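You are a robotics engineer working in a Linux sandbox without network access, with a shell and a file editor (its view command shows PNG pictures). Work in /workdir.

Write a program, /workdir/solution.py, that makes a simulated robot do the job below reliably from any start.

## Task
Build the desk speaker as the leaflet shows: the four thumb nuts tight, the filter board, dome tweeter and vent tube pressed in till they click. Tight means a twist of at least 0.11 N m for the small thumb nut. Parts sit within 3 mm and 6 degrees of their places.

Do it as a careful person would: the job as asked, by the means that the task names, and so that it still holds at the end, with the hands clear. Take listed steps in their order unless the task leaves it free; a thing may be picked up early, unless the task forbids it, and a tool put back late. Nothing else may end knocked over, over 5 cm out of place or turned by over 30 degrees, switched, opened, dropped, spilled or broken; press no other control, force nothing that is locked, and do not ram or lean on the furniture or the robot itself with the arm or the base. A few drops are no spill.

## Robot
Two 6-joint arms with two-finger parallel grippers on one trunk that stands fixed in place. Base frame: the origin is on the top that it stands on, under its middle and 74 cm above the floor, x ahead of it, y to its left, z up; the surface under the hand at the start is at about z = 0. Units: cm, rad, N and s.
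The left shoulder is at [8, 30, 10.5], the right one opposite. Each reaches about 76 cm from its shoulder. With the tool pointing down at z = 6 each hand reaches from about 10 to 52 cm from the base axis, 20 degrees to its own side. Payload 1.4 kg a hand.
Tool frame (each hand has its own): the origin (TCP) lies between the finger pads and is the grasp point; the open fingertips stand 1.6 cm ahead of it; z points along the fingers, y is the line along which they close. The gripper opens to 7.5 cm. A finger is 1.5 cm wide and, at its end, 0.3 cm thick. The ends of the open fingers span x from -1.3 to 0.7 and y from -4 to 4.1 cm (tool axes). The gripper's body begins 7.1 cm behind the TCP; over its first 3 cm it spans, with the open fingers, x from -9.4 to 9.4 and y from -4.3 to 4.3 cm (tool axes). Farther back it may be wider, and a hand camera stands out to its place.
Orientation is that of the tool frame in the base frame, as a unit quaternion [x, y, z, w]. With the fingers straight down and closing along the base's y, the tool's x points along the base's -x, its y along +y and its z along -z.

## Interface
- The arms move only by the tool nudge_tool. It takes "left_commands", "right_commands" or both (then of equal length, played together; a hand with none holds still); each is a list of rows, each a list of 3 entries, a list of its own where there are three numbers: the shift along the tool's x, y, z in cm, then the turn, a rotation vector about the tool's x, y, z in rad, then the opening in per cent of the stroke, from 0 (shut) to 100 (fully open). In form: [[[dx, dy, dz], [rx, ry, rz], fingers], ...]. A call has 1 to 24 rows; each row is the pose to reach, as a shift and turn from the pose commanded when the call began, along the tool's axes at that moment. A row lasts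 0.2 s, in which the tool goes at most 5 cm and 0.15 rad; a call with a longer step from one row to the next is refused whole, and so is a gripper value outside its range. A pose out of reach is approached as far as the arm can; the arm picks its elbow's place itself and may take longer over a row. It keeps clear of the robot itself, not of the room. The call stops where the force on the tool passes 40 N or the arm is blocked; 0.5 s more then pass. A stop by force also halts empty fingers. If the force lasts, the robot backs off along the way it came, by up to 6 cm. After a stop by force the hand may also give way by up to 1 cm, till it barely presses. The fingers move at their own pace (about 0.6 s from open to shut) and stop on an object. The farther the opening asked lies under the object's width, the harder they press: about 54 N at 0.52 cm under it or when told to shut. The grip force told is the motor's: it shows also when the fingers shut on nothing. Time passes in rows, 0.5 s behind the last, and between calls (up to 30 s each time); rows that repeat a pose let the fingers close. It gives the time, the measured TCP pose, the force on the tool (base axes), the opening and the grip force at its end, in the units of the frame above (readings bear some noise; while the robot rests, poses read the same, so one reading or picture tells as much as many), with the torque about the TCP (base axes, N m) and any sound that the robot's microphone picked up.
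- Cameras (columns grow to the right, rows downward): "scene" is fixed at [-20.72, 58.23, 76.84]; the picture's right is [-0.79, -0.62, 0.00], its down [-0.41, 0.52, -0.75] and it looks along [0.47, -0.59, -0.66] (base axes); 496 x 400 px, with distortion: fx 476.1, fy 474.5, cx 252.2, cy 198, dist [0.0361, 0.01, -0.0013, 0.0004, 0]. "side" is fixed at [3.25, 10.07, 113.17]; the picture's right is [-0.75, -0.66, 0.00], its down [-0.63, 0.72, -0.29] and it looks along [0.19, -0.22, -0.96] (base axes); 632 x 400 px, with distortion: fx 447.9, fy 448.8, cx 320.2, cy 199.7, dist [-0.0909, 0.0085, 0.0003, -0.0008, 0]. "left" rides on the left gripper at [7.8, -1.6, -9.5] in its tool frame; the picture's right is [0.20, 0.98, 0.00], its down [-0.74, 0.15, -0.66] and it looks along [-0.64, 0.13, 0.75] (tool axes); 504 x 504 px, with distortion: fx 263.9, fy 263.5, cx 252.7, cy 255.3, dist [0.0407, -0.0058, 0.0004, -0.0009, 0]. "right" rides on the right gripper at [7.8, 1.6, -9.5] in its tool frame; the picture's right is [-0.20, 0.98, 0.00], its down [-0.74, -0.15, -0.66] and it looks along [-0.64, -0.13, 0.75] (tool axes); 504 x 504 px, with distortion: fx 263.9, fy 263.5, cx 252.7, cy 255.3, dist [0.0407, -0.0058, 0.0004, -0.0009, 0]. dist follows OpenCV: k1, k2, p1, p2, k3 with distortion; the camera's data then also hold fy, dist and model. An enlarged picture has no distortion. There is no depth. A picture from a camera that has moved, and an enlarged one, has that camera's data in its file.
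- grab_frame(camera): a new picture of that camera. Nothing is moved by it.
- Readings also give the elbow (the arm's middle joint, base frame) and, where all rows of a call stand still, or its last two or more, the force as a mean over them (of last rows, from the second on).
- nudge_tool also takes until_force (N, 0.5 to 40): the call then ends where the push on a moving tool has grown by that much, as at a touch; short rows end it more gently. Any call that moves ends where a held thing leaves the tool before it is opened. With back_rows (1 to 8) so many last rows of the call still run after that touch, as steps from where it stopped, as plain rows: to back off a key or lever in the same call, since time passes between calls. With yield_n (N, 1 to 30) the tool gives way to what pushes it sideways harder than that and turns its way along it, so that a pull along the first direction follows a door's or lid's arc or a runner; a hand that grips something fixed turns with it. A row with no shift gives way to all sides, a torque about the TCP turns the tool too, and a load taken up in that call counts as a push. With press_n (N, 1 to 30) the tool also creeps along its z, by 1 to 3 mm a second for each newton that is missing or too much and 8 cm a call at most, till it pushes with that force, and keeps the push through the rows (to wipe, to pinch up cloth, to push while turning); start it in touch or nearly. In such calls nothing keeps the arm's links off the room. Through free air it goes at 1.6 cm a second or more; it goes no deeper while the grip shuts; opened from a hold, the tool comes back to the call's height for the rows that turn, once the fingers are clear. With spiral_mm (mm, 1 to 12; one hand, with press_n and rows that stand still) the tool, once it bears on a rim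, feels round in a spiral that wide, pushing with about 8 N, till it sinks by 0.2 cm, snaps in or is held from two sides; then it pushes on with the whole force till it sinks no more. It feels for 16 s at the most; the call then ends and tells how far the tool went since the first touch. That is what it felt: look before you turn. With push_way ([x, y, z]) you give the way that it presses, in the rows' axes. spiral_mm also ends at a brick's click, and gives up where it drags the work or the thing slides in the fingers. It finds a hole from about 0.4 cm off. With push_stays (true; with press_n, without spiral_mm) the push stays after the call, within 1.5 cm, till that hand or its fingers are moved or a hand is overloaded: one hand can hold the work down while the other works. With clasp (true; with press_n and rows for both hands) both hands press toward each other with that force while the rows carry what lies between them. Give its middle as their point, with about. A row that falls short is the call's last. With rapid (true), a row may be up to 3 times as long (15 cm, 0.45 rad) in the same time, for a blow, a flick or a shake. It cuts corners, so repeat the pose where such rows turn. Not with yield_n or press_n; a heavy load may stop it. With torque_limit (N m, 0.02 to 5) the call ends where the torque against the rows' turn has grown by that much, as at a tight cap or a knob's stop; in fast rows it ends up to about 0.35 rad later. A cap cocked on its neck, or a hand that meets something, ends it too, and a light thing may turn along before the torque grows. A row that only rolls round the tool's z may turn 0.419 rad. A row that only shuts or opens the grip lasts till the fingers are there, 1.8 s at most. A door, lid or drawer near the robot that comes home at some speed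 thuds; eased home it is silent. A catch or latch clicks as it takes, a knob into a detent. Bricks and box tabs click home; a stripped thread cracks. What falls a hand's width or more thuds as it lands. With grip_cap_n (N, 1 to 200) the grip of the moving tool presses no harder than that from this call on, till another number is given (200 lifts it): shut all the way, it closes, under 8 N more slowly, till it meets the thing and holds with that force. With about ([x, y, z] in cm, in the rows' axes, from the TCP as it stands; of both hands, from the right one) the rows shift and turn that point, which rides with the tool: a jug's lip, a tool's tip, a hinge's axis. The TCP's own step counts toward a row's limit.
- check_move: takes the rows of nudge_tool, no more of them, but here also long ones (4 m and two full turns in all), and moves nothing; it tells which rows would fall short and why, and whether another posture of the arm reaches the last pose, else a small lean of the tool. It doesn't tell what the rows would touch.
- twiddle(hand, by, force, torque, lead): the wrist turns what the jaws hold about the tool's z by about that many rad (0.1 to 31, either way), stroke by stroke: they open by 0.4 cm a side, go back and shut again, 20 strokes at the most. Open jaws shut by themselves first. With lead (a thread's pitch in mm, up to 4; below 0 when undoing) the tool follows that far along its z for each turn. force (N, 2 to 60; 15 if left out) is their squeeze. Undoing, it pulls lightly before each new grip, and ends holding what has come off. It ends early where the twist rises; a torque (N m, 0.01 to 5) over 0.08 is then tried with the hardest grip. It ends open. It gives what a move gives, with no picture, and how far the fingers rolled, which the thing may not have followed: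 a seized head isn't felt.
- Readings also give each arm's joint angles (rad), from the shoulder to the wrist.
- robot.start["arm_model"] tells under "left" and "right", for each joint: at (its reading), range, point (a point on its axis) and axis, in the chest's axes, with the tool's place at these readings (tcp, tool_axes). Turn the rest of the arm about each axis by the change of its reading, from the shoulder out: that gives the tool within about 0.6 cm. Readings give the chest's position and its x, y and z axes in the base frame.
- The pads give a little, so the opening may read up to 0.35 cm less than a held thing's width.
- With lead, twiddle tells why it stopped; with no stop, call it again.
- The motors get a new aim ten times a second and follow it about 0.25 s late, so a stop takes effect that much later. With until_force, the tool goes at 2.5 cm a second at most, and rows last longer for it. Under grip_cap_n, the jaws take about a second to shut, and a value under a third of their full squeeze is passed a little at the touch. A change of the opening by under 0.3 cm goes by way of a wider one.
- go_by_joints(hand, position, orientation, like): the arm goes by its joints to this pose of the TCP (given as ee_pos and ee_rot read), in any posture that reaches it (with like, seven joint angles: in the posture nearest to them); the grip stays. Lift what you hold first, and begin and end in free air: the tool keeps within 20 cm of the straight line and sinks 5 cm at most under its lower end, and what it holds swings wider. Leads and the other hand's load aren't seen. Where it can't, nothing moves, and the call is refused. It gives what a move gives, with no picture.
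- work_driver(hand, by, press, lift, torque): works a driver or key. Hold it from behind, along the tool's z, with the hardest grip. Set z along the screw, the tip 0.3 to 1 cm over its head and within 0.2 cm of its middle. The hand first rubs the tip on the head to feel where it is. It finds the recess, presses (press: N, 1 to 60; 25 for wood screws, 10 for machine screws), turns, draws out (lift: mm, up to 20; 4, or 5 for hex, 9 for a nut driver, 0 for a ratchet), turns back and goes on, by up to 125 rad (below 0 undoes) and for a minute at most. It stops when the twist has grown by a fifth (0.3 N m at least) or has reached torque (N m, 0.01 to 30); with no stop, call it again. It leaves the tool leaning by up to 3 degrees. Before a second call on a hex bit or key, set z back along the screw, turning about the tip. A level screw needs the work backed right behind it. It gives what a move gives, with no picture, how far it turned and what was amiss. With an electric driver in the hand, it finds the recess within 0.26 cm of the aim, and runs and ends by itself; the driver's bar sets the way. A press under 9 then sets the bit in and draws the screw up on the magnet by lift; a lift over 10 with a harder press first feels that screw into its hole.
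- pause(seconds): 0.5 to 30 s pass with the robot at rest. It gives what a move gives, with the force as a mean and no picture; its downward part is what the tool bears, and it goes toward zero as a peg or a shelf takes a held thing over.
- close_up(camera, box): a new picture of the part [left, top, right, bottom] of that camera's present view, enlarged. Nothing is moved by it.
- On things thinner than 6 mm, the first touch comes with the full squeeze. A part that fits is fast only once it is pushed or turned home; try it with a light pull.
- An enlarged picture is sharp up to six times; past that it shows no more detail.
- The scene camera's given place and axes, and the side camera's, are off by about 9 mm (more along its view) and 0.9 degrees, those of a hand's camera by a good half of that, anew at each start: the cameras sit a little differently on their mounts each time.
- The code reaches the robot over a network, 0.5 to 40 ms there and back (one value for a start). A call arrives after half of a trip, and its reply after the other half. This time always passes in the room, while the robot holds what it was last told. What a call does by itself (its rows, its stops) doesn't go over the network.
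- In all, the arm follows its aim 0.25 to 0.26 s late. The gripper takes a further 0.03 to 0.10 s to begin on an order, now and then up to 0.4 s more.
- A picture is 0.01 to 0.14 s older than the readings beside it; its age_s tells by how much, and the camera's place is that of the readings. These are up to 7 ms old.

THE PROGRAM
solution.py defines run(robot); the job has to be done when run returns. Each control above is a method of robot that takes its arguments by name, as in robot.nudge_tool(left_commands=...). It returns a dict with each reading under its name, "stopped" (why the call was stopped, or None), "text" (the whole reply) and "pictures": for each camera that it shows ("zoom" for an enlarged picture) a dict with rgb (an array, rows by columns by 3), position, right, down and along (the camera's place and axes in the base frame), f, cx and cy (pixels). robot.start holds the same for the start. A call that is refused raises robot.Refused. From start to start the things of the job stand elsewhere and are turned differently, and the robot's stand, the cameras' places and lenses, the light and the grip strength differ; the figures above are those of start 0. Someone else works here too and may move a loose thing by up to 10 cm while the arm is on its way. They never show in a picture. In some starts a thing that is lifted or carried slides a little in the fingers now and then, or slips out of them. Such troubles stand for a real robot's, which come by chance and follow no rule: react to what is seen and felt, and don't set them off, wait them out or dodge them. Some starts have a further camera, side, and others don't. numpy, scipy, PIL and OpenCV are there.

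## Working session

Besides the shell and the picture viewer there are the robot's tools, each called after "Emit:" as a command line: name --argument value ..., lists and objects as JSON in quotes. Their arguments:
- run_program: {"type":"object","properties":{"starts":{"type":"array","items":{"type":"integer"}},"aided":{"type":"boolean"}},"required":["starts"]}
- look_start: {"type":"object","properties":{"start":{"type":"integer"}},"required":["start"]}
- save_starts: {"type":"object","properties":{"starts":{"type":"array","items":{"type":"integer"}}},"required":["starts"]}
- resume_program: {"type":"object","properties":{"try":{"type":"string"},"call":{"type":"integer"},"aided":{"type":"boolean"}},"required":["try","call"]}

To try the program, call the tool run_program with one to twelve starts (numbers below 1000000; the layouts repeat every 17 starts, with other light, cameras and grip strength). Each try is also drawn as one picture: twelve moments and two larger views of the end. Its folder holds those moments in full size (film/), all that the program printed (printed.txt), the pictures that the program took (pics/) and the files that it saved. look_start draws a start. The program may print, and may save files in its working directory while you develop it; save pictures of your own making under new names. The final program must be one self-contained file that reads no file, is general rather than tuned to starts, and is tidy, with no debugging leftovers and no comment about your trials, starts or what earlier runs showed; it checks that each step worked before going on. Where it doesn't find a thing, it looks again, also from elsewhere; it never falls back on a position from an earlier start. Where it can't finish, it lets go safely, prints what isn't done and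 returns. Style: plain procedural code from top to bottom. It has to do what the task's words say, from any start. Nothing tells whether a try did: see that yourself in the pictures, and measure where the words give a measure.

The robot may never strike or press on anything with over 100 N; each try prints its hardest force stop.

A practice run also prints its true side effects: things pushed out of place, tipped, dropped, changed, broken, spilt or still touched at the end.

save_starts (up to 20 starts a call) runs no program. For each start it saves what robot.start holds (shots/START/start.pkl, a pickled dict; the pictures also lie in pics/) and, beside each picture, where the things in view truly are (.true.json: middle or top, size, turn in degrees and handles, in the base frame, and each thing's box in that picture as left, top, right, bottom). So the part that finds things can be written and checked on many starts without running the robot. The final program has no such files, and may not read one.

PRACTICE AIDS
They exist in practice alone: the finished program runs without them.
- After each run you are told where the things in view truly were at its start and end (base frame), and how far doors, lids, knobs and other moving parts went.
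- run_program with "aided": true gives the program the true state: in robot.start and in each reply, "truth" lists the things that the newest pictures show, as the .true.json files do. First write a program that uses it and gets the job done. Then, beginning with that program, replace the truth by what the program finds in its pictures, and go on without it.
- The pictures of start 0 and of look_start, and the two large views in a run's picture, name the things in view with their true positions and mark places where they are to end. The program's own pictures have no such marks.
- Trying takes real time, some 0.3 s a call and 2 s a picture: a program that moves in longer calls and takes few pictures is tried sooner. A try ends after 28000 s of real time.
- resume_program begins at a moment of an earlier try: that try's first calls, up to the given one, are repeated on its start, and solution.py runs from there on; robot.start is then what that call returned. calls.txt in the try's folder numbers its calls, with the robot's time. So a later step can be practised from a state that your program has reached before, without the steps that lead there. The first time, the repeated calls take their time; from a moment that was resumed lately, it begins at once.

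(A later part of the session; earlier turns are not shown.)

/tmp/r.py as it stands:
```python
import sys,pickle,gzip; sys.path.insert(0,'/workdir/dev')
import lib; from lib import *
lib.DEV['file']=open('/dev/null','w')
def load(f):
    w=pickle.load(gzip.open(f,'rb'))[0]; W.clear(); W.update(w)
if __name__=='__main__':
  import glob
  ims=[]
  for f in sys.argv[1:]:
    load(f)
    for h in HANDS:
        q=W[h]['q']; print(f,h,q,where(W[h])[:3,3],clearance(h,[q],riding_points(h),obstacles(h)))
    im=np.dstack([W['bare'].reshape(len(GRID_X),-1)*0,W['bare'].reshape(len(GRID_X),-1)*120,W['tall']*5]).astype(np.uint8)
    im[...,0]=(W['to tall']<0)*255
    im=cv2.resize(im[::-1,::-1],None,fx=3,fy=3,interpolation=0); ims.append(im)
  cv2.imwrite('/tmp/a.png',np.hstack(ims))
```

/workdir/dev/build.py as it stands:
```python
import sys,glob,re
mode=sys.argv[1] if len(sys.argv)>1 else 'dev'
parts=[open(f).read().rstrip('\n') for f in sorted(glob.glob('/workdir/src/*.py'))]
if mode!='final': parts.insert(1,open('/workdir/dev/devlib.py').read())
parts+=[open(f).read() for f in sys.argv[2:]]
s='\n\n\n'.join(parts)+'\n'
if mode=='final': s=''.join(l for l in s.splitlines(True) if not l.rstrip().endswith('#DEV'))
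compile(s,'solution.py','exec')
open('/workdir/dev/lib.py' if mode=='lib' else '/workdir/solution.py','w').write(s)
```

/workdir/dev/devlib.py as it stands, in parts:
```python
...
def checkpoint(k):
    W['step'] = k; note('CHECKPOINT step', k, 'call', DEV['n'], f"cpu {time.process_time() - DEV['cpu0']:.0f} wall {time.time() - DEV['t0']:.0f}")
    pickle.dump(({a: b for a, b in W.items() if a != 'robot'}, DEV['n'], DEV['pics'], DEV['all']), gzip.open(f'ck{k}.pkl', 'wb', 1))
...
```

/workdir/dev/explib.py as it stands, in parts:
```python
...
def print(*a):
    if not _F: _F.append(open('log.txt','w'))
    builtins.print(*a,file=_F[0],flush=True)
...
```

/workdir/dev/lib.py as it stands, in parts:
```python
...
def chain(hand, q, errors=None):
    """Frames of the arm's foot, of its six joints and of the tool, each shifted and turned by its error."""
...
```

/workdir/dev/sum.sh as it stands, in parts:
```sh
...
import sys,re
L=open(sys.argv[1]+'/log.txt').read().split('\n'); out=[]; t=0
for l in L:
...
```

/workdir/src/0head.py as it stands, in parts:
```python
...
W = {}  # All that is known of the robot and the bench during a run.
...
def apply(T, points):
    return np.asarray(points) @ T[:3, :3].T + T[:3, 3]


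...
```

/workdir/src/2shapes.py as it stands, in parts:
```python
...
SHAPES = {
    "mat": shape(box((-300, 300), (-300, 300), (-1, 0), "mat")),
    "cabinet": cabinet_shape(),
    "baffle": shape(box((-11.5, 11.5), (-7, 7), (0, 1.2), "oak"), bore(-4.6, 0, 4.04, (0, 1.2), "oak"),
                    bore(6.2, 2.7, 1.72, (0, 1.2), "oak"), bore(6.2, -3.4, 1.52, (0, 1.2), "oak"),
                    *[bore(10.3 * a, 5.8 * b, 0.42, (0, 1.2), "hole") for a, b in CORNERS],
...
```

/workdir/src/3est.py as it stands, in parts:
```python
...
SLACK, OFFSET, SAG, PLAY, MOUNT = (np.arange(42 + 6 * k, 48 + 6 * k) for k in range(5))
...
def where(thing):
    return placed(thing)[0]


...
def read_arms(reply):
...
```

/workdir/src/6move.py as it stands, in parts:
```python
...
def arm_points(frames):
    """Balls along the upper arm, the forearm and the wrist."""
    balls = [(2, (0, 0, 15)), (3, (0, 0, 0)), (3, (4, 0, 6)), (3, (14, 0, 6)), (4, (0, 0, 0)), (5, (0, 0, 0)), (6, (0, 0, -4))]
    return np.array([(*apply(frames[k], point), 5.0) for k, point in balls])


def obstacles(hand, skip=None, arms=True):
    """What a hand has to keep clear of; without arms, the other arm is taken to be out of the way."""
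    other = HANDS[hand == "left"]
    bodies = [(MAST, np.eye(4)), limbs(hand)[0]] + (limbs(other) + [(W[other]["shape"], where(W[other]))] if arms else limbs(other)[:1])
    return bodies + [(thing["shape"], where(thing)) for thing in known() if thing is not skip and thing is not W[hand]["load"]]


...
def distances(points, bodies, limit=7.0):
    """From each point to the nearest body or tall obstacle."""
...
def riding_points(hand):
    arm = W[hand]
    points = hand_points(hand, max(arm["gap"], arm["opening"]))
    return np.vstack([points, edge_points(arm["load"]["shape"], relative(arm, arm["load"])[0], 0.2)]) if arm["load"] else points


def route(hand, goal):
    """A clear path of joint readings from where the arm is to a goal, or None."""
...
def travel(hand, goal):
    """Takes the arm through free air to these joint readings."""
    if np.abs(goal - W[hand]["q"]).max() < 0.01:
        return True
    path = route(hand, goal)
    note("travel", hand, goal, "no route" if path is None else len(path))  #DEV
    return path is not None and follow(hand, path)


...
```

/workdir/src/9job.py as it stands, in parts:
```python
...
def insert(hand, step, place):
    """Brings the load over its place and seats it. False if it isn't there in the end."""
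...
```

```bash
cd /workdir; python3 dev/build.py lib; cat > /tmp/r2.py <<'E'
import sys; sys.path.insert(0,'/tmp')
from r import *
import re
def why(hand,q,points,bodies):
    fr=chain(hand,q+W['x'][W[hand]['states'][OFFSET]]); rid=np.c_[apply(fr[-1],points[:,:3]),points[:,3]]; balls=arm_points(fr); out=[]
    for nm,p,l in(('tool',rid,3),('arm',balls,7)):
        d=distances(p,[],l)-p[:,3]; out.append((d.min(),nm,'tall',p[d.argmin(),:3].round(0)))
        T0=W['to tall']; W['to tall']=T0*0+99
        for k,b in enumerate(bodies):
            d=distances(p,[b],l)-p[:,3]; out.append((d.min(),nm,next((n for n,s in SHAPES.items() if len(s['points'])==len(b[0]['points'])),k),p[d.argmin(),:3].round(0)))
        W['to tall']=T0
    return [(round(float(o[0]),1),)+o[1:] for o in sorted(out,key=lambda o:o[0])[:2]]
for s in sys.argv[1:]:
    run=f'runs/{s}'; calls=pickle.load(open(run+'/calls.pkl','rb')); ck=0; seen=set()
    for l in open(run+'/log.txt'):
        if 'CHECKPOINT' in l: ck=int(l.split()[3])
        if 'no route' in l and ck not in seen:
            seen.add(ck); n=int(l[1:l.index(']')]); hand=l.split()[2]; goal=np.array(re.findall(r'-?\d+\.\d*',l[l.index('[',2):]),float)
            load(run+f'/ck{ck}.pkl'); r=next((c[2] for c in calls[:n][::-1] if 'time' in c[2]),None)
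            if r: read_arms(r)
            P,B=riding_points(hand),obstacles(hand); q=W[hand]['q']
            print(s,'step',ck,n,hand,where(W[hand])[:3,3].round(0),'->',where(dict(hand=hand,q=goal))[:3,3].round(0),q.round(2),goal,route(hand,goal) is not None)
            print('   start',why(hand,q,P,B)); print('   goal',why(hand,goal,P,B))
E
python3 /tmp/r2.py 012_start{8,12,0,5,7,10,3} | sed 's/array//g; s/np.float64//g' | cut -c1-200
```

```text
012_start8 step 0 34 right [ 50. -17.   7.] -> [15.  3.  6.] [ 0.32  0.81  0.9   1.32  1.48 -0.83] [ 1.36  0.27  1.75  1.11  1.43 -1.76] True
   start [(1.6, 'tool', 'board', ([ 52., -19.,   4.])), (2.0, 'arm', 'tall', ([ 18., -26.,  21.]))]
   goal [(2.0, 'arm', 'tall', ([  7., -24.,  25.])), (2.0, 'arm', 0, ([  7., -24.,  25.]))]
012_start12 step 0 46 right [ 50. -22.   6.] -> [28. 13. 10.] [0.21 0.67 1.18 1.16 1.78 1.04] [ 1.1   0.87  0.64  1.36  1.46 -0.25] True
   start [(0.2, 'tool', 'board', ([ 51., -20.,   3.])), (2.0, 'arm', 'tall', ([ 17., -28.,  22.]))]
   goal [(1.7, 'tool', 'cabinet', ([31., 12.,  9.])), (2.0, 'arm', 'tall', ([ 12., -18.,  20.]))]
012_start0 step 5 163 right [ 14. -24.  12.] -> [ 53. -25.   6.] [ 0.68 -0.52  2.22  1.42  1.58  0.08] [ 0.21  0.79  0.97  1.35  1.59 -1.61] False
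   start [(1.7, 'tool', 'dowel', ([ 14., -25.,  10.])), (2.0, 'arm', 'tall', ([  2., -33.,  24.]))]
   goal [(0.2, 'tool', 'tall', ([ 56., -21.,  12.])), (0.8, 'tool', 'dowel', ([ 53., -25.,   4.]))]
012_start0 step 6 183 right [24. -2. 12.] -> [ 53. -25.   6.] [ 1.03  0.38  1.37  1.36  1.56 -0.09] [0.04 0.88 0.82 1.42 1.58 1.36] False
   start [(1.7, 'tool', 'dowel', ([24., -2., 10.])), (2.0, 'arm', 'tall', ([ 10., -23.,  24.]))]
   goal [(0.2, 'tool', 'tall', ([ 57., -24.,  12.])), (0.9, 'tool', 'dowel', ([ 53., -24.,   4.]))]
012_start5 step 4 134 right [16. 12. 12.] -> [ 52. -18.   6.] [1.28 0.7  0.86 1.45 1.57 0.08] [ 0.2   0.61  1.31  0.85  1.45 -0.28] True
   start [(2.0, 'arm', 'tall', ([  9., -19.,  22.])), (2.0, 'arm', 0, ([  9., -19.,  22.]))]
   goal [(-1.8, 'tool', 'tall', ([ 57., -15.,  15.])), (0.6, 'tool', 'dowel', ([ 52., -18.,   4.]))]
012_start7 step 0 51 right [  5. -57.   7.] -> [  3. -57.   6.] [-1.5   0.02  2.03  1.13  1.99  1.72] [-1.65  0.19  1.89  1.07  1.6  -0.02] False
   start [(2.0, 'arm', 'tall', ([  6., -32.,  25.])), (2.0, 'arm', 0, ([  6., -32.,  25.]))]
   goal [(0.2, 'tool', 'tall', ([  2., -66.,  13.])), (2.0, 'arm', 'tall', ([  6., -35.,  25.]))]
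012_start10 step 0 41 right [  8. -54.  16.] -> [ 34. -21.  22.] [-1.47 -0.01  1.67  1.36  1.59 -0.04] [ 0.32 -0.04  1.47  1.27  1.59 -0.03] True
   start [(2.0, 'arm', 'tall', ([  6., -32.,  25.])), (2.0, 'arm', 0, ([  6., -32.,  25.]))]
   goal [(2.0, 'arm', 'tall', ([  7., -30.,  25.])), (2.0, 'arm', 0, ([  7., -30.,  25.]))]
012_start10 step 6 264 right [ 36. -30.  26.] -> [  0. -53.  15.] [ 0.02 -0.17  1.48  1.19  1.6  -0.03] [-1.79 -0.    1.71  1.34  1.6  -0.03] True
   start [(2.0, 'arm', 'tall', ([  6., -30.,  25.])), (2.0, 'arm', 0, ([  6., -30.,  25.]))]
   goal [(2.0, 'arm', 'tall', ([  6., -32.,  25.])), (2.0, 'arm', 0, ([  6., -32.,  25.]))]
012_start10 step 11 386 right [ 15. -36.  34.] -> [ 36. -15.   4.] [-0.95 -0.78  1.47  1.53  1.29 -0.26] [ 0.48  0.44  1.58  1.08  1.58 -0.09] False
   start [(-1.1, 'tool', 'tall', ([ 15., -39.,  34.])), (1.8, 'arm', 1, ([  1., -23.,  21.]))]
   goal [(2.0, 'arm', 'tall', ([ 14., -26.,  24.])), (2.0, 'arm', 0, ([ 14., -26.,  24.]))]
012_start3 step 7 206 left [48. 32.  6.] -> [ 8. -7. 12.] [-0.11  0.62  1.23  1.26  1.75  1.4 ] [ 1.52  0.41  1.33  1.23  1.56 -0.33] True
   start [(-1.8, 'tool', 'tall', ([52., 20., 14.])), (1.9, 'tool', 'baffle', ([46., 32.,  6.]))]
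   goal [(0.2, 'arm', 0, ([ 7.,  3., 38.])), (1.9, 'tool', 0, ([ 5., -1., 23.]))]
```

```bash
cd /workdir/runs; F='s/nudge_tool//; s/lag.*F/F/'; awk '/CHECKPOINT step 6/,/CHECKPOINT step 7/' 012_start4/log.txt | grep "PLAN\|fit.*dowel\|lost\|FOUND\|try" | head -7 | cut -c1-150; echo; awk '/CHECKPOINT step 3/,/CHECKPOINT step 4/' 012_start10/log.txt | grep "PLAN\|fit.*dowel\|ENTER\|PUSH\|PLACED\|settle" | head -22 | cut -c1-130; echo; grep "lost\|FOUND \(cab\|brace\|holder\)\|fit.*\(brace\|holder\)" 012_start14/log.txt | head -14 | cut -c1-130;  grep "fit.*cabinet" 012_start14/log.txt | awk -F'd \\[' '{split($2,a," "); if (a[1]^2+a[2]^2>1) print}' | cut -c1-130 | head -5; grep -h -o '"name": "leaflet"[^}]*' ../shots/0/pics/000_scene.true.json; python3 -c "
import json;j=json.load(open('../shots/0/pics/000_scene.true.json'));j=j if isinstance(j,list) else j['things']
print([t for t in j if 'leaf' in t['name']])"; awk '/CHECKPOINT step 11/,/CHECKPOINT step 12/' 012_start10/log.txt | grep "PLAN\|lost\|FOUND\|stopped\|heard" | head -14 | cut -c1-150
```

```text
[212] try right dowel [43.6  18.03] score -1.21 share 0.00 part 0.03 px 4 match 0.67
[212] try right dowel [41.49 15.54] score -1.12 share 0.00 part 0.13 px 23 match 0.78
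[218] try left dowel [46.2  63.71] score -2.05 share 0.12 part 0.30 px 70 match 1.00
[218] try left dowel [54.6  62.54] score -2.17 share 0.03 part 1.00 px 164 match 0.49
[218] try left dowel [39.17 62.  ] score -1.94 share 0.29 part 1.00 px 443 match 0.65
[218] try left dowel [53.26 50.57] score -1.81 share 0.37 part 0.39 px 146 match 0.88
[218] try left dowel [43.6  63.77] score -2.12 share 0.00 part 1.00 px 273 match 0.29

[140] PLAN dowel ('left', 0, 0, 18, True, 0.42)
[142] fit left pic43 dowel loose share 0.65 col 0.95 blur 18.6 d [-0.05 -0.05 -0.01] [-0.1  0.   0. ]
[144] fit left pic44 dowel loose share 0.52 col 0.93 blur 19.8 d [0.05 0.04 0.03] [-0.1  0.1  0. ]
[145] settle [0.03 0.06 0.07] [-0.06 -0.05 -0.3 ]
[148] fit left pic45 dowel held share 0.44 col 0.75 blur 9.3 d [ 0.04 -0.02  0.07] [-0.5 -0.6 -0. ]
[148] fit left pic45 dowel held share 0.24 col 0.66 blur 27.6 d [ 0.03  0.02 -0.97] [-2.2 -1.   0. ]
[151] fit left pic47 dowel held share 0.58 col 0.90 blur 2.9 d [-0.02  0.02  0.02] [ 0.2  0.1 -0. ]
[153] fit left pic48 dowel held share 0.60 col 0.91 blur 2.1 d [-0.01  0.01  0.01] [-0.1  0.   0. ]
[154] settle [-0.05  0.04  0.01] [-0.05  0.18  0.09]
[155] ENTER dowel 0 [ 0.02  0.   -0.57] [-0.2   0.04  0.22]
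[156] PUSH dowel 6 [0.04 0.04 0.23] [-0.13  0.04  0.11]
[157] fit left pic49 dowel held share 0.36 col 0.90 blur 2.1 d [0. 0. 0.] [-0.1 -0.  -0. ]
[157] fit left pic49 dowel held share 0.00 col 0.00 blur 17.8 d [0. 0. 0.] [0. 0. 0.]
[158] PUSH dowel 9.600000000000001 [-0.01  0.04  0.22] [-0.21  0.15  0.14]
[159] fit left pic50 dowel held share 0.28 col 0.87 blur 2.2 d [-0.   -0.    0.01] [-0.1 -0.   0. ]
[159] fit left pic50 dowel held share 0.00 col 0.00 blur 17.8 d [0. 0. 0.] [0. 0. 0.]
[163] PUSH dowel 12.600000000000001 [-0.04  0.06  0.22] [-0.42  0.2   0.12]
[164] fit left pic51 dowel held share 0.23 col 0.97 blur 5.3 d [-0.05  0.17 -0.39] [-0.9 -0.4 -0. ]
[164] fit left pic51 dowel held share 0.00 col 0.00 blur 18.7 d [0. 0. 0.] [0. 0. 0.]
[167] fit left pic52 dowel held share 0.59 col 0.91 blur 5.6 d [-0.    0.03 -0.04] [-0.1 -0.  -0. ]
[168] settle [ 0.07 -0.15  0.07] [ 0.03 -0.14 -0.03]
[169] settle [-0.02  0.07 -0.01] [-0.12  0.09  0.23]

[0] FOUND cabinet [32.42 26.77  0.  ] yaw 4 
[0] FOUND holder [36.12  5.09 -0.  ] yaw -91 
[0] fit side pic0 holder loose share 0.83 col 0.95 blur 1.0 d [-0.07  0.08 -0.03] [ 0.1 -0.  -0. ]
[14] fit left pic5 holder loose share 0.00 col 0.00 blur 1.2 d [0. 0. 0.] [0. 0. 0.]
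[14] fit left pic5 brace loose share 0.00 col 0.00 blur 2.6 d [0. 0. 0.] [0. 0. 0.]
[18] fit left pic7 holder loose share 0.00 col 0.00 blur 2.2 d [0. 0. 0.] [0. 0. 0.]
[18] fit left pic7 brace loose share 0.25 col 0.53 blur 5.8 d [ 0.4  -0.35  0.77] [0.9 4.1 0.4]
[22] fit right pic8 holder loose share 0.15 col 0.85 blur 1.3 d [ 0.33 -0.07  0.07] [-0.1  0.1 -0.1]
[22] fit right pic8 brace loose share 0.00 col 0.00 blur 2.7 d [0. 0. 0.] [0. 0. 0.]
[22] lost dowel [19.32 22.79  0.  ]
[24] fit right pic9 holder loose share 0.18 col 0.85 blur 1.1 d [0.35 0.07 0.01] [-0.1  0.1  0.2]
[24] fit right pic9 brace loose share 0.00 col 0.00 blur 3.2 d [0. 0. 0.] [0. 0. 0.]
[24] lost brace [37.34  8.2   0.6 ]
[26] fit right pic10 holder loose share 0.03 col 0.57 blur 0.9 d [-0.01 -0.   -0.01] [-0.  0. -0.]
[0] fit side pic0 cabinet loose share 0.56 col 0.98 blur 10.8 d [-1.7  -0.49 -0.6 ] [-0.2  0.4  0.4]
[14] fit left pic5 cabinet loose share 0.77 col 0.98 blur 35.2 d [ 1.91  4.84 -0.5 ] [ 0.2 -0.1  2.2]
[16] fit left pic6 cabinet loose share 0.79 col 1.00 blur 9.0 d [ 1.54 -0.52 -0.04] [ 0.1 -0.6  0.3]
[22] fit right pic8 cabinet loose share 0.69 col 0.98 blur 37.2 d [1.39 1.43 0.4 ] [ 0.1 -1.4 -0.6]
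"name": "leaflet", "centre": [65.9, -2.7, 13.3], "size": [42.0, 19.3, 26.5], "yaw": -90.0, "tilt": 0, "foot_top_z": [0.0, 26.5], "box": [15, 26, 212, 210]
[{'name': 'leaflet', 'centre': [65.9, -2.7, 13.3], 'size': [42.0, 19.3, 26.5], 'yaw': -90.0, 'tilt': 0, 'foot_top_z': [0.0, 26.5], 'box': [15, 26, 212, 210]}]
[385] PLAN nut ('right', 0, 0, 2, False, 0.58)
[386] PLAN nut ('right', 0, 16, 1, False, 0.81)
[386] PLAN nut ('right', 0, 0, 1, False, 0.89)
[386] PLAN nut ('right', 0, 16, 2, False, 1.31)
[386] PLAN nut ('left', 0, 24, 20, False, 1.18)
[403] PLAN nut ('left', 0, 0, 20, True, 0.4)
[405] lost nut [14.96  2.86  0.  ]
[411] FOUND nut [14.87  2.96 -0.  ] yaw -0 err [-0.83  0.06 -0.2 ] tilt 90
[411] PLAN nut ('left', 0, 0, 19, True, 0.6)
[414] lost nut [14.87  2.96 -0.  ]
[426] FOUND nut [14.87  2.95 -0.  ] yaw -0 err [-0.83  0.05 -0.2 ] tilt 90
[426] PLAN nut ('left', 0, 0, 19, True, 0.6)
[429] lost nut [14.87  2.95 -0.  ]
[441] FOUND nut [14.87  2.95 -0.  ] yaw -0 err [-0.83  0.05 -0.2 ] tilt 90
```

```bash
cd /workdir; wc -l src/* dev/*
```

```text
     61 src/0head.py
     47 src/1arm.py
    133 src/2shapes.py
    121 src/3est.py
    182 src/4fit.py
    273 src/5see.py
    218 src/6move.py
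     80 src/7survey.py
    126 src/8plan.py
    133 src/9hold.py
    205 src/9job.py
     51 dev/all.py
      9 dev/build.py
    452 dev/cal.pkl
     17 dev/data.py
     72 dev/devlib.py
     39 dev/e1.py
     43 dev/e2.py
     36 dev/e3.py
    113 dev/est.py
     63 dev/explib.py
      4 dev/go.sh
     54 dev/kin.py
   1674 dev/lib.py
     70 dev/mod.py
     17 dev/mont.py
     24 dev/sum.sh
      8 dev/truth.py
      0 dev/v
   4253 dev/views.pkl
    240 dev/vis.py
   8818 totalwc: dev/v: Is a directory
```

```bash
cd /workdir; cat src/0head.py src/1arm.py src/2shapes.py
```

```text
"""Builds the desk speaker: finds the parts with the hand cameras, then fits them in the leaflet's order."""
from itertools import islice

import cv2
import numpy as np
from scipy.ndimage import gaussian_filter1d, median_filter, minimum_filter1d
from scipy.spatial import ConvexHull
from scipy.spatial.transform import Rotation

W = {}  # All that is known of the robot and the bench during a run.


# ---------------------------------------------------------------- poses

def rx(a):
    return np.array([[1, 0, 0], [0, np.cos(a), -np.sin(a)], [0, np.sin(a), np.cos(a)]])


def ry(a):
    return np.array([[np.cos(a), 0, np.sin(a)], [0, 1, 0], [-np.sin(a), 0, np.cos(a)]])


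def rz(a):
    return np.array([[np.cos(a), -np.sin(a), 0], [np.sin(a), np.cos(a), 0], [0, 0, 1]])


def pose(R, p=0):
    T = np.eye(4)
    T[:3, :3], T[:3, 3] = R, p
    return T


def at(x, y, z, yaw=0):
    return pose(rz(yaw), (x, y, z))


def inv(T):
    return pose(T[:3, :3].T, -T[:3, :3].T @ T[:3, 3])


def apply(T, points):
    return np.asarray(points) @ T[:3, :3].T + T[:3, 3]


def twist(x):
    return pose(cv2.Rodrigues(np.array(x[3:], float))[0], x[:3])


def untwist(T):
    return np.r_[T[:3, 3], Rotation.from_matrix(T[:3, :3]).as_rotvec()]


def adjoint(T):
    R, (x, y, z) = T[:3, :3], T[:3, 3]
    A = np.zeros((6, 6))
    A[:3, :3], A[3:, 3:], A[:3, 3:] = R, R, np.array([[0, -z, y], [z, 0, -x], [-y, x, 0]]) @ R
    return A


def upright(T, z):
    return at(T[0, 3], T[1, 3], z, np.arctan2(T[1, 0] - T[0, 1], T[0, 0] + T[1, 1]))
# ---------------------------------------------------------------- the arms

HANDS = ("left", "right")
BASE = {"left": np.array([6.0, 30.0, 10.5]), "right": np.array([6.0, -30.0, 10.5])}
SIGN = {"left": np.array([-1.0, 1, 1, 1, 1, 1]), "right": np.array([1.0, 1, 1, 1, -1, -1])}
LOW = np.array([-2.583, -1.536, 0.42, -1.536, 0.035, -2.059])
HIGH = np.array([3.019, 2.059, 3.054, 1.536, 3.107, 2.059])
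LINKS = np.array([(0, 0, 0), (2, 0, 0), (0, 0, 26.405), (24.5, 0, 6.0), (0, 0, -7.4), (0, 0, 0)])
AXES = np.eye(3)[[2, 1, 1, 1, 0, 2]]
ZERO = np.array([0, 0, 1, 1, 1, 0]) * np.pi / 2
DOWN = np.diag([-1.0, 1.0, -1.0])
FLANGE = pose(DOWN, (-4.4, 0, -16.63))


def chain(hand, q, errors=None):
    """Frames of the arm's foot, of its six joints and of the tool, each shifted and turned by its error."""
    steps = [pose(turn(angle), link) for turn, angle, link in zip((rz, ry, ry, ry, rx, rz), SIGN[hand] * (q - ZERO), LINKS)]
    frames = [np.eye(4)]
    for k, step in enumerate([at(*BASE[hand]), *steps, FLANGE]):
        frames.append(frames[-1] @ step if errors is None else frames[-1] @ step @ twist(errors[k]))
    return np.array(frames[1:])


def joint_angles(hand, T):
    """Angles that bring the tool of a faultless arm to a pose; out of reach the elbow comes out straight."""
    wrist = T @ inv(FLANGE)
    x, y, z = wrist[:3, 3] - BASE[hand]
    yaw = np.arctan2(y, x)
    M = rz(-yaw) @ wrist[:3, :3]
    pitch = np.arctan2(M[0, 2], M[2, 2])
    out, up = np.hypot(x, y) - 2 + 7.4 * np.sin(pitch), z + 7.4 * np.cos(pitch)
    upper, fore = 26.405, np.hypot(24.5, 6.0)
    bend = np.arccos(np.clip((out ** 2 + up ** 2 - upper ** 2 - fore ** 2) / (2 * upper * fore), -1, 1))
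    shoulder = np.arctan2(out, up) - np.arctan2(fore * np.sin(bend), upper + fore * np.cos(bend))
    elbow = bend + np.arctan2(6.0, 24.5)
    turns = [yaw, shoulder, elbow - np.pi / 2, pitch + np.pi / 2 - shoulder - elbow, -np.arcsin(np.clip(M[1, 2], -1, 1)), np.arctan2(M[1, 0], M[1, 1])]
    return SIGN[hand] * turns + ZERO


def joint_room(q):
    return min((q - LOW).min(), (HIGH - q).min())


def camera_mount(hand):
    s = 1 if hand == "left" else -1
    axes = np.array([[0.2025 * s, -0.7385, -0.6431], [0.9792, 0.1528 * s, 0.1329 * s], [0, -0.6567, 0.7542]])
    return twist(untwist(pose(axes, (7.8, -1.62 * s, -9.48))))
# ---------------------------------------------------------------- shapes

# Colours as (lightness, red - green, blue - green) of the logarithms, with their spreads.
COLOURS = {
    "mat": ((-0.07, -0.205, -0.18), (0.3, 0.033, 0.033)),
    "oak": ((0.1, 0.21, -0.5), (0.45, 0.08, 0.12)),
    "walnut": ((-0.45, 0.28, -0.28), (0.42, 0.09, 0.09)),
    "pale": ((0.25, 0.19, -0.34), (0.38, 0.06, 0.08)),
    "ply": ((0.35, 0.13, -0.21), (0.38, 0.065, 0.085)),
    "black": ((-0.65, -0.01, -0.02), (0.4, 0.05, 0.055)),
    "hole": ((-1.1, 0.3, -0.35), (0.5, 0.2, 0.22)),
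    "grey": ((0.1, -0.01, 0.01), (0.3, 0.035, 0.035)),
    "slate": ((-0.35, -0.04, -0.01), (0.42, 0.045, 0.055)),
    "green": ((-0.48, -0.5, -0.32), (0.3, 0.14, 0.09)),
    "blue": ((-0.2, -0.42, 0.48), (0.3, 0.12, 0.14)),
    "copper": ((-0.5, 0.46, -0.72), (0.42, 0.14, 0.35)),
    "yellow": ((0.0, 0.15, -0.82), (0.3, 0.06, 0.14)),
    "brass": ((-0.3, 0.18, -1.0), (0.45, 0.1, 0.22)),
    "steel": ((0.15, 0.0, -0.03), (0.38, 0.05, 0.07)),
}
COLOUR_NAMES = list(COLOURS)
SIDES = (-1, 1)
CORNERS = [(a, b) for a in SIDES for b in SIDES]


def solid(points, colour, hole=False):
    """A convex piece; a hole is cut out of the pieces listed before it."""
    points = np.array(points, float)
    hull = ConvexHull(points)
    planes = hull.equations
    face, k = np.nonzero(hull.neighbors > np.arange(len(planes))[:, None])
    other = hull.neighbors[face, k]
    bent = np.sum(planes[face, :3] * planes[other, :3], 1) < 0.9999
    face, k, other = face[bent], k[bent], other[bent]
    return dict(points=points, ends=np.c_[hull.simplices[face, (k + 1) % 3], hull.simplices[face, (k + 2) % 3]],
                faces=np.stack([planes[face, :3], planes[other, :3]], 1), colour=COLOUR_NAMES.index(colour), hole=hole,
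                planes=planes[np.unique(np.round(planes, 4) + 0.0, axis=0, return_index=True)[1]])


def box(xs, ys, zs, colour):
    return solid([(x, y, z) for x in xs for y in ys for z in zs], colour)


def circle(radius):
    sides = 32 if radius > 0.77 else 16
    angles = np.arange(sides) * 2 * np.pi / sides
    return np.c_[np.cos(angles), np.sin(angles)] * (1 + np.pi ** 2 / sides ** 2 / 3)


def lathe(x, y, profile, colour, hole=False):
    """A round piece from its (radius, height) profile."""
    ring = circle(max(r for r, z in profile))
    return solid([(x + r * c, y + r * s, z) for r, z in profile for c, s in ring], colour, hole)


def bore(x, y, radius, zs, colour):
    return lathe(x, y, [(radius, z) for z in zs], colour, True)


def shape(*solids, turned=False):
    first = np.cumsum([0] + [len(s["points"]) for s in solids])
    points = np.vstack([s["points"] for s in solids])
    middle = (points.min(0) + points.max(0)) / 2
    return dict(points=points, ends=np.vstack([s["ends"] + n for s, n in zip(solids, first)]),
                faces=np.vstack([s["faces"] for s in solids]), planes=np.vstack([s["planes"] for s in solids]).astype(np.float32),
                starts=np.cumsum([0] + [len(s["planes"]) for s in solids])[:-1],
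                colour=np.array([s["colour"] for s in solids]), hole=np.array([s["hole"] for s in solids]),
                lids=np.concatenate([s["hole"] & (np.abs(s["planes"][:, 2]) > 0.999) for s in solids]),
                turned=turned, middle=middle, radius=np.linalg.norm(points - middle, axis=1).max())


def cabinet_shape():
    pieces = [box((-11.5, 11.5), (-7, 7), (0, 1.2), "oak"), lathe(-4.6, 0, [(0.52, 1.2), (0.52, 2.4), (0.32, 3.2)], "pale")]
    for k in SIDES:
        pieces += [box((-9.1, 9.1), (7 * k, 5.8 * k), (1.2, 7.2), "oak"), box((11.5 * k, 10.3 * k), (-4.6, 4.6), (1.2, 7.2), "oak"),
                   box((6.2 + 2.02 * k, 6.2 + 2.35 * k), (-3.15, 3.15), (1.2, 1.58), "hole"),
                   box((4.18, 8.22), (2.82 * k, 3.15 * k), (1.2, 1.58), "hole")]
    for a, b in CORNERS:
        pieces += [box((11.5 * a, 9.1 * a), (7 * b, 4.6 * b), (1.2, 7.2), "walnut"), bore(10.3 * a, 5.8 * b, 0.41, (5.3, 7.2), "hole"),
                   box((1.8 + 0.48 * a, 1.8 + 1.08 * a), (5.2 * b, 5.8 * b), (1.2, 6.95), "pale")]
    return shape(*pieces)


def brace_pieces(z):
    windows = [[(x, 2.6 * k + 1.52 * c, z + 2.6 + 1.52 * s) for x in (-0.45, 0.45) for c, s in circle(1.52)] for k in SIDES]
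    return [box((-0.45, 0.45), (-5.75, 5.75), (z, z + 5.9), "ply")] + [solid(window, "ply", True) for window in windows]


def gripper_shape(hand, gap):
    half, side = gap / 2, 1 if hand == "right" else -1
    pieces = [box((0.68, -4), (side * (-half - 2.5), side * (3.3 - half)), (-6.2, -6.65), "black"),
              box((-0.6, -9.4), (-4.2, 4.2), (-7.1, -14), "black")]
    for k in SIDES:
        tip, knee, root = ([(x, k * (half + y), z) for x in (0.68, back) for y in (inner, outer)] for z, back, inner, outer in FINGER)
        pieces += [solid(tip + knee, "black"), solid(knee + root, "black"),
                   box((0.68, -6.6), (k * (half + 0.52), k * (half + 2.5)), (-5.09, -5.9), "black")]
    return shape(*pieces)


# Sections of a finger: tool z, its back edge, and its inner and outer face beyond half the opening.
FINGER = ((1.6, -0.4, -0.045, 0.33), (-0.87, -2.69, 0.107, 0.736), (-5.09, -6.6, 0.368, 2.495))
HOLDER = [box((-2.5, -0.54), (-7.5, 7.5), (0, 1.75), "pale"), box((0.54, 8.5), (-7.5, 7.5), (0, 1.75), "pale"),
          box((-0.54, 0.54), (-7.5, 7.5), (0, 0.6), "pale")] + [bore(6, 1.8 * n, 0.42, (0.6, 1.75), "hole") for n in (-3, -1, 1, 3)]
SHAPES = {
    "mat": shape(box((-300, 300), (-300, 300), (-1, 0), "mat")),
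    "cabinet": cabinet_shape(),
    "baffle": shape(box((-11.5, 11.5), (-7, 7), (0, 1.2), "oak"), bore(-4.6, 0, 4.04, (0, 1.2), "oak"),
                    bore(6.2, 2.7, 1.72, (0, 1.2), "oak"), bore(6.2, -3.4, 1.52, (0, 1.2), "oak"),
                    *[bore(10.3 * a, 5.8 * b, 0.42, (0, 1.2), "hole") for a, b in CORNERS],
                    *[lathe(-4.6 + 3.32 * a, 3.32 * b, [(0.225, 1.2), (0.225, 2.6)], "steel") for a, b in CORNERS]),
    "holder": shape(*HOLDER, *brace_pieces(0.6)),
    "empty holder": shape(*HOLDER),
    "brace": shape(*brace_pieces(0)),
    "driver": shape(lathe(0, 0, [(3, 0), (3, 2)], "black"), lathe(0, 0, [(2.5, 2), (3.9, 3.62)], "black"),
                    lathe(0, 0, [(5.5, 3.62), (5.5, 4.02)], "black"), lathe(0, 0, [(1.1, 2.8), (3.245, 4.02)], "yellow", True),
                    lathe(0, 0, [(1.12, 2.8), (1.12, 5.6), (0.97, 6.15), (0.56, 6.57), (0.1, 6.72)], "copper"), turned=True),
    "board": shape(box((-2, 2), (-2.8, 2.8), (0, 0.6), "green"), box((-1.39, 1.39), (-2.29, -0.9), (0.6, 2.6), "blue"),
                   lathe(0, 1.1, [(1.4, 0.6), (1.4, 0.8)], "black"), lathe(0, 1.1, [(1.26, 0.8), (1.26, 2.4)], "copper"),
                   lathe(0, 1.1, [(1.4, 2.4), (1.4, 2.6)], "black")),
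    "ring": shape(lathe(0, 0, [(2.6, 0), (2.7, 0.1), (2.7, 2.1), (2.6, 2.2)], "grey"), bore(0, 0, 0.6, (0, 2.2), "slate"), turned=True),
    "tweeter": shape(lathe(0, 0, [(1.7, 0), (1.7, 1.8)], "black"), lathe(0, 0, [(2.6, 1.8), (2.6, 2.6), (2.5, 2.7)], "black"),
                     lathe(0, 0, [(1.2, 2.1), (2, 2.7)], "black", True), lathe(0, 0, [(1.08, 2.1), (0.78, 2.35), (0.3, 2.5)], "slate"), turned=True),
    "tube": shape(lathe(0, 0, [(1.5, 0), (1.5, 3.6)], "slate"), lathe(0, 0, [(2, 3.6), (2, 4.4), (1.9, 4.5)], "slate"),
                  lathe(0, 0, [(1.26, 3.98), (1.59, 4.5)], "slate", True), bore(0, 0, 1.26, (0, 4.03), "slate"), turned=True),
    "nut": shape(lathe(0, 0, [(0.555, 0), (0.555, 0.52)], "brass"),
                 lathe(0, 0, [(0.82, 0.52), (0.886, 0.585), (0.886, 1.335), (0.82, 1.4)], "brass"), bore(0, 0, 0.3, (0, 1.4), "brass"), turned=True),
    "dowel": shape(lathe(0, 0, [(0.285, 0), (0.39, 0.105), (0.39, 2.895), (0.285, 3)], "walnut"), turned=True),
}
# The mast between the arms, and what rides on the frame of each joint.
MAST = shape(lathe(0, 0, [(4.5, 0), (4.5, 10)], "slate"), lathe(0, 0, [(2.5, 10), (2.5, 40)], "slate"))
LIMBS = (shape(box((-4, 4), (-10, 10), (-10.5, -9.5), "black"), lathe(0, 0, [(4.5, -9.5), (4.5, 4)], "black")),
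         shape(box((-4, 4), (-4, 4), (-4, 30), "steel")), shape(box((-4, 28), (-3.5, 3.5), (-1, 9.5), "steel")),
         shape(box((-4, 4), (-4, 4), (-11, 3.5), "black")), shape(box((-4, 4), (-4, 4), (-5, 3), "black")))
```

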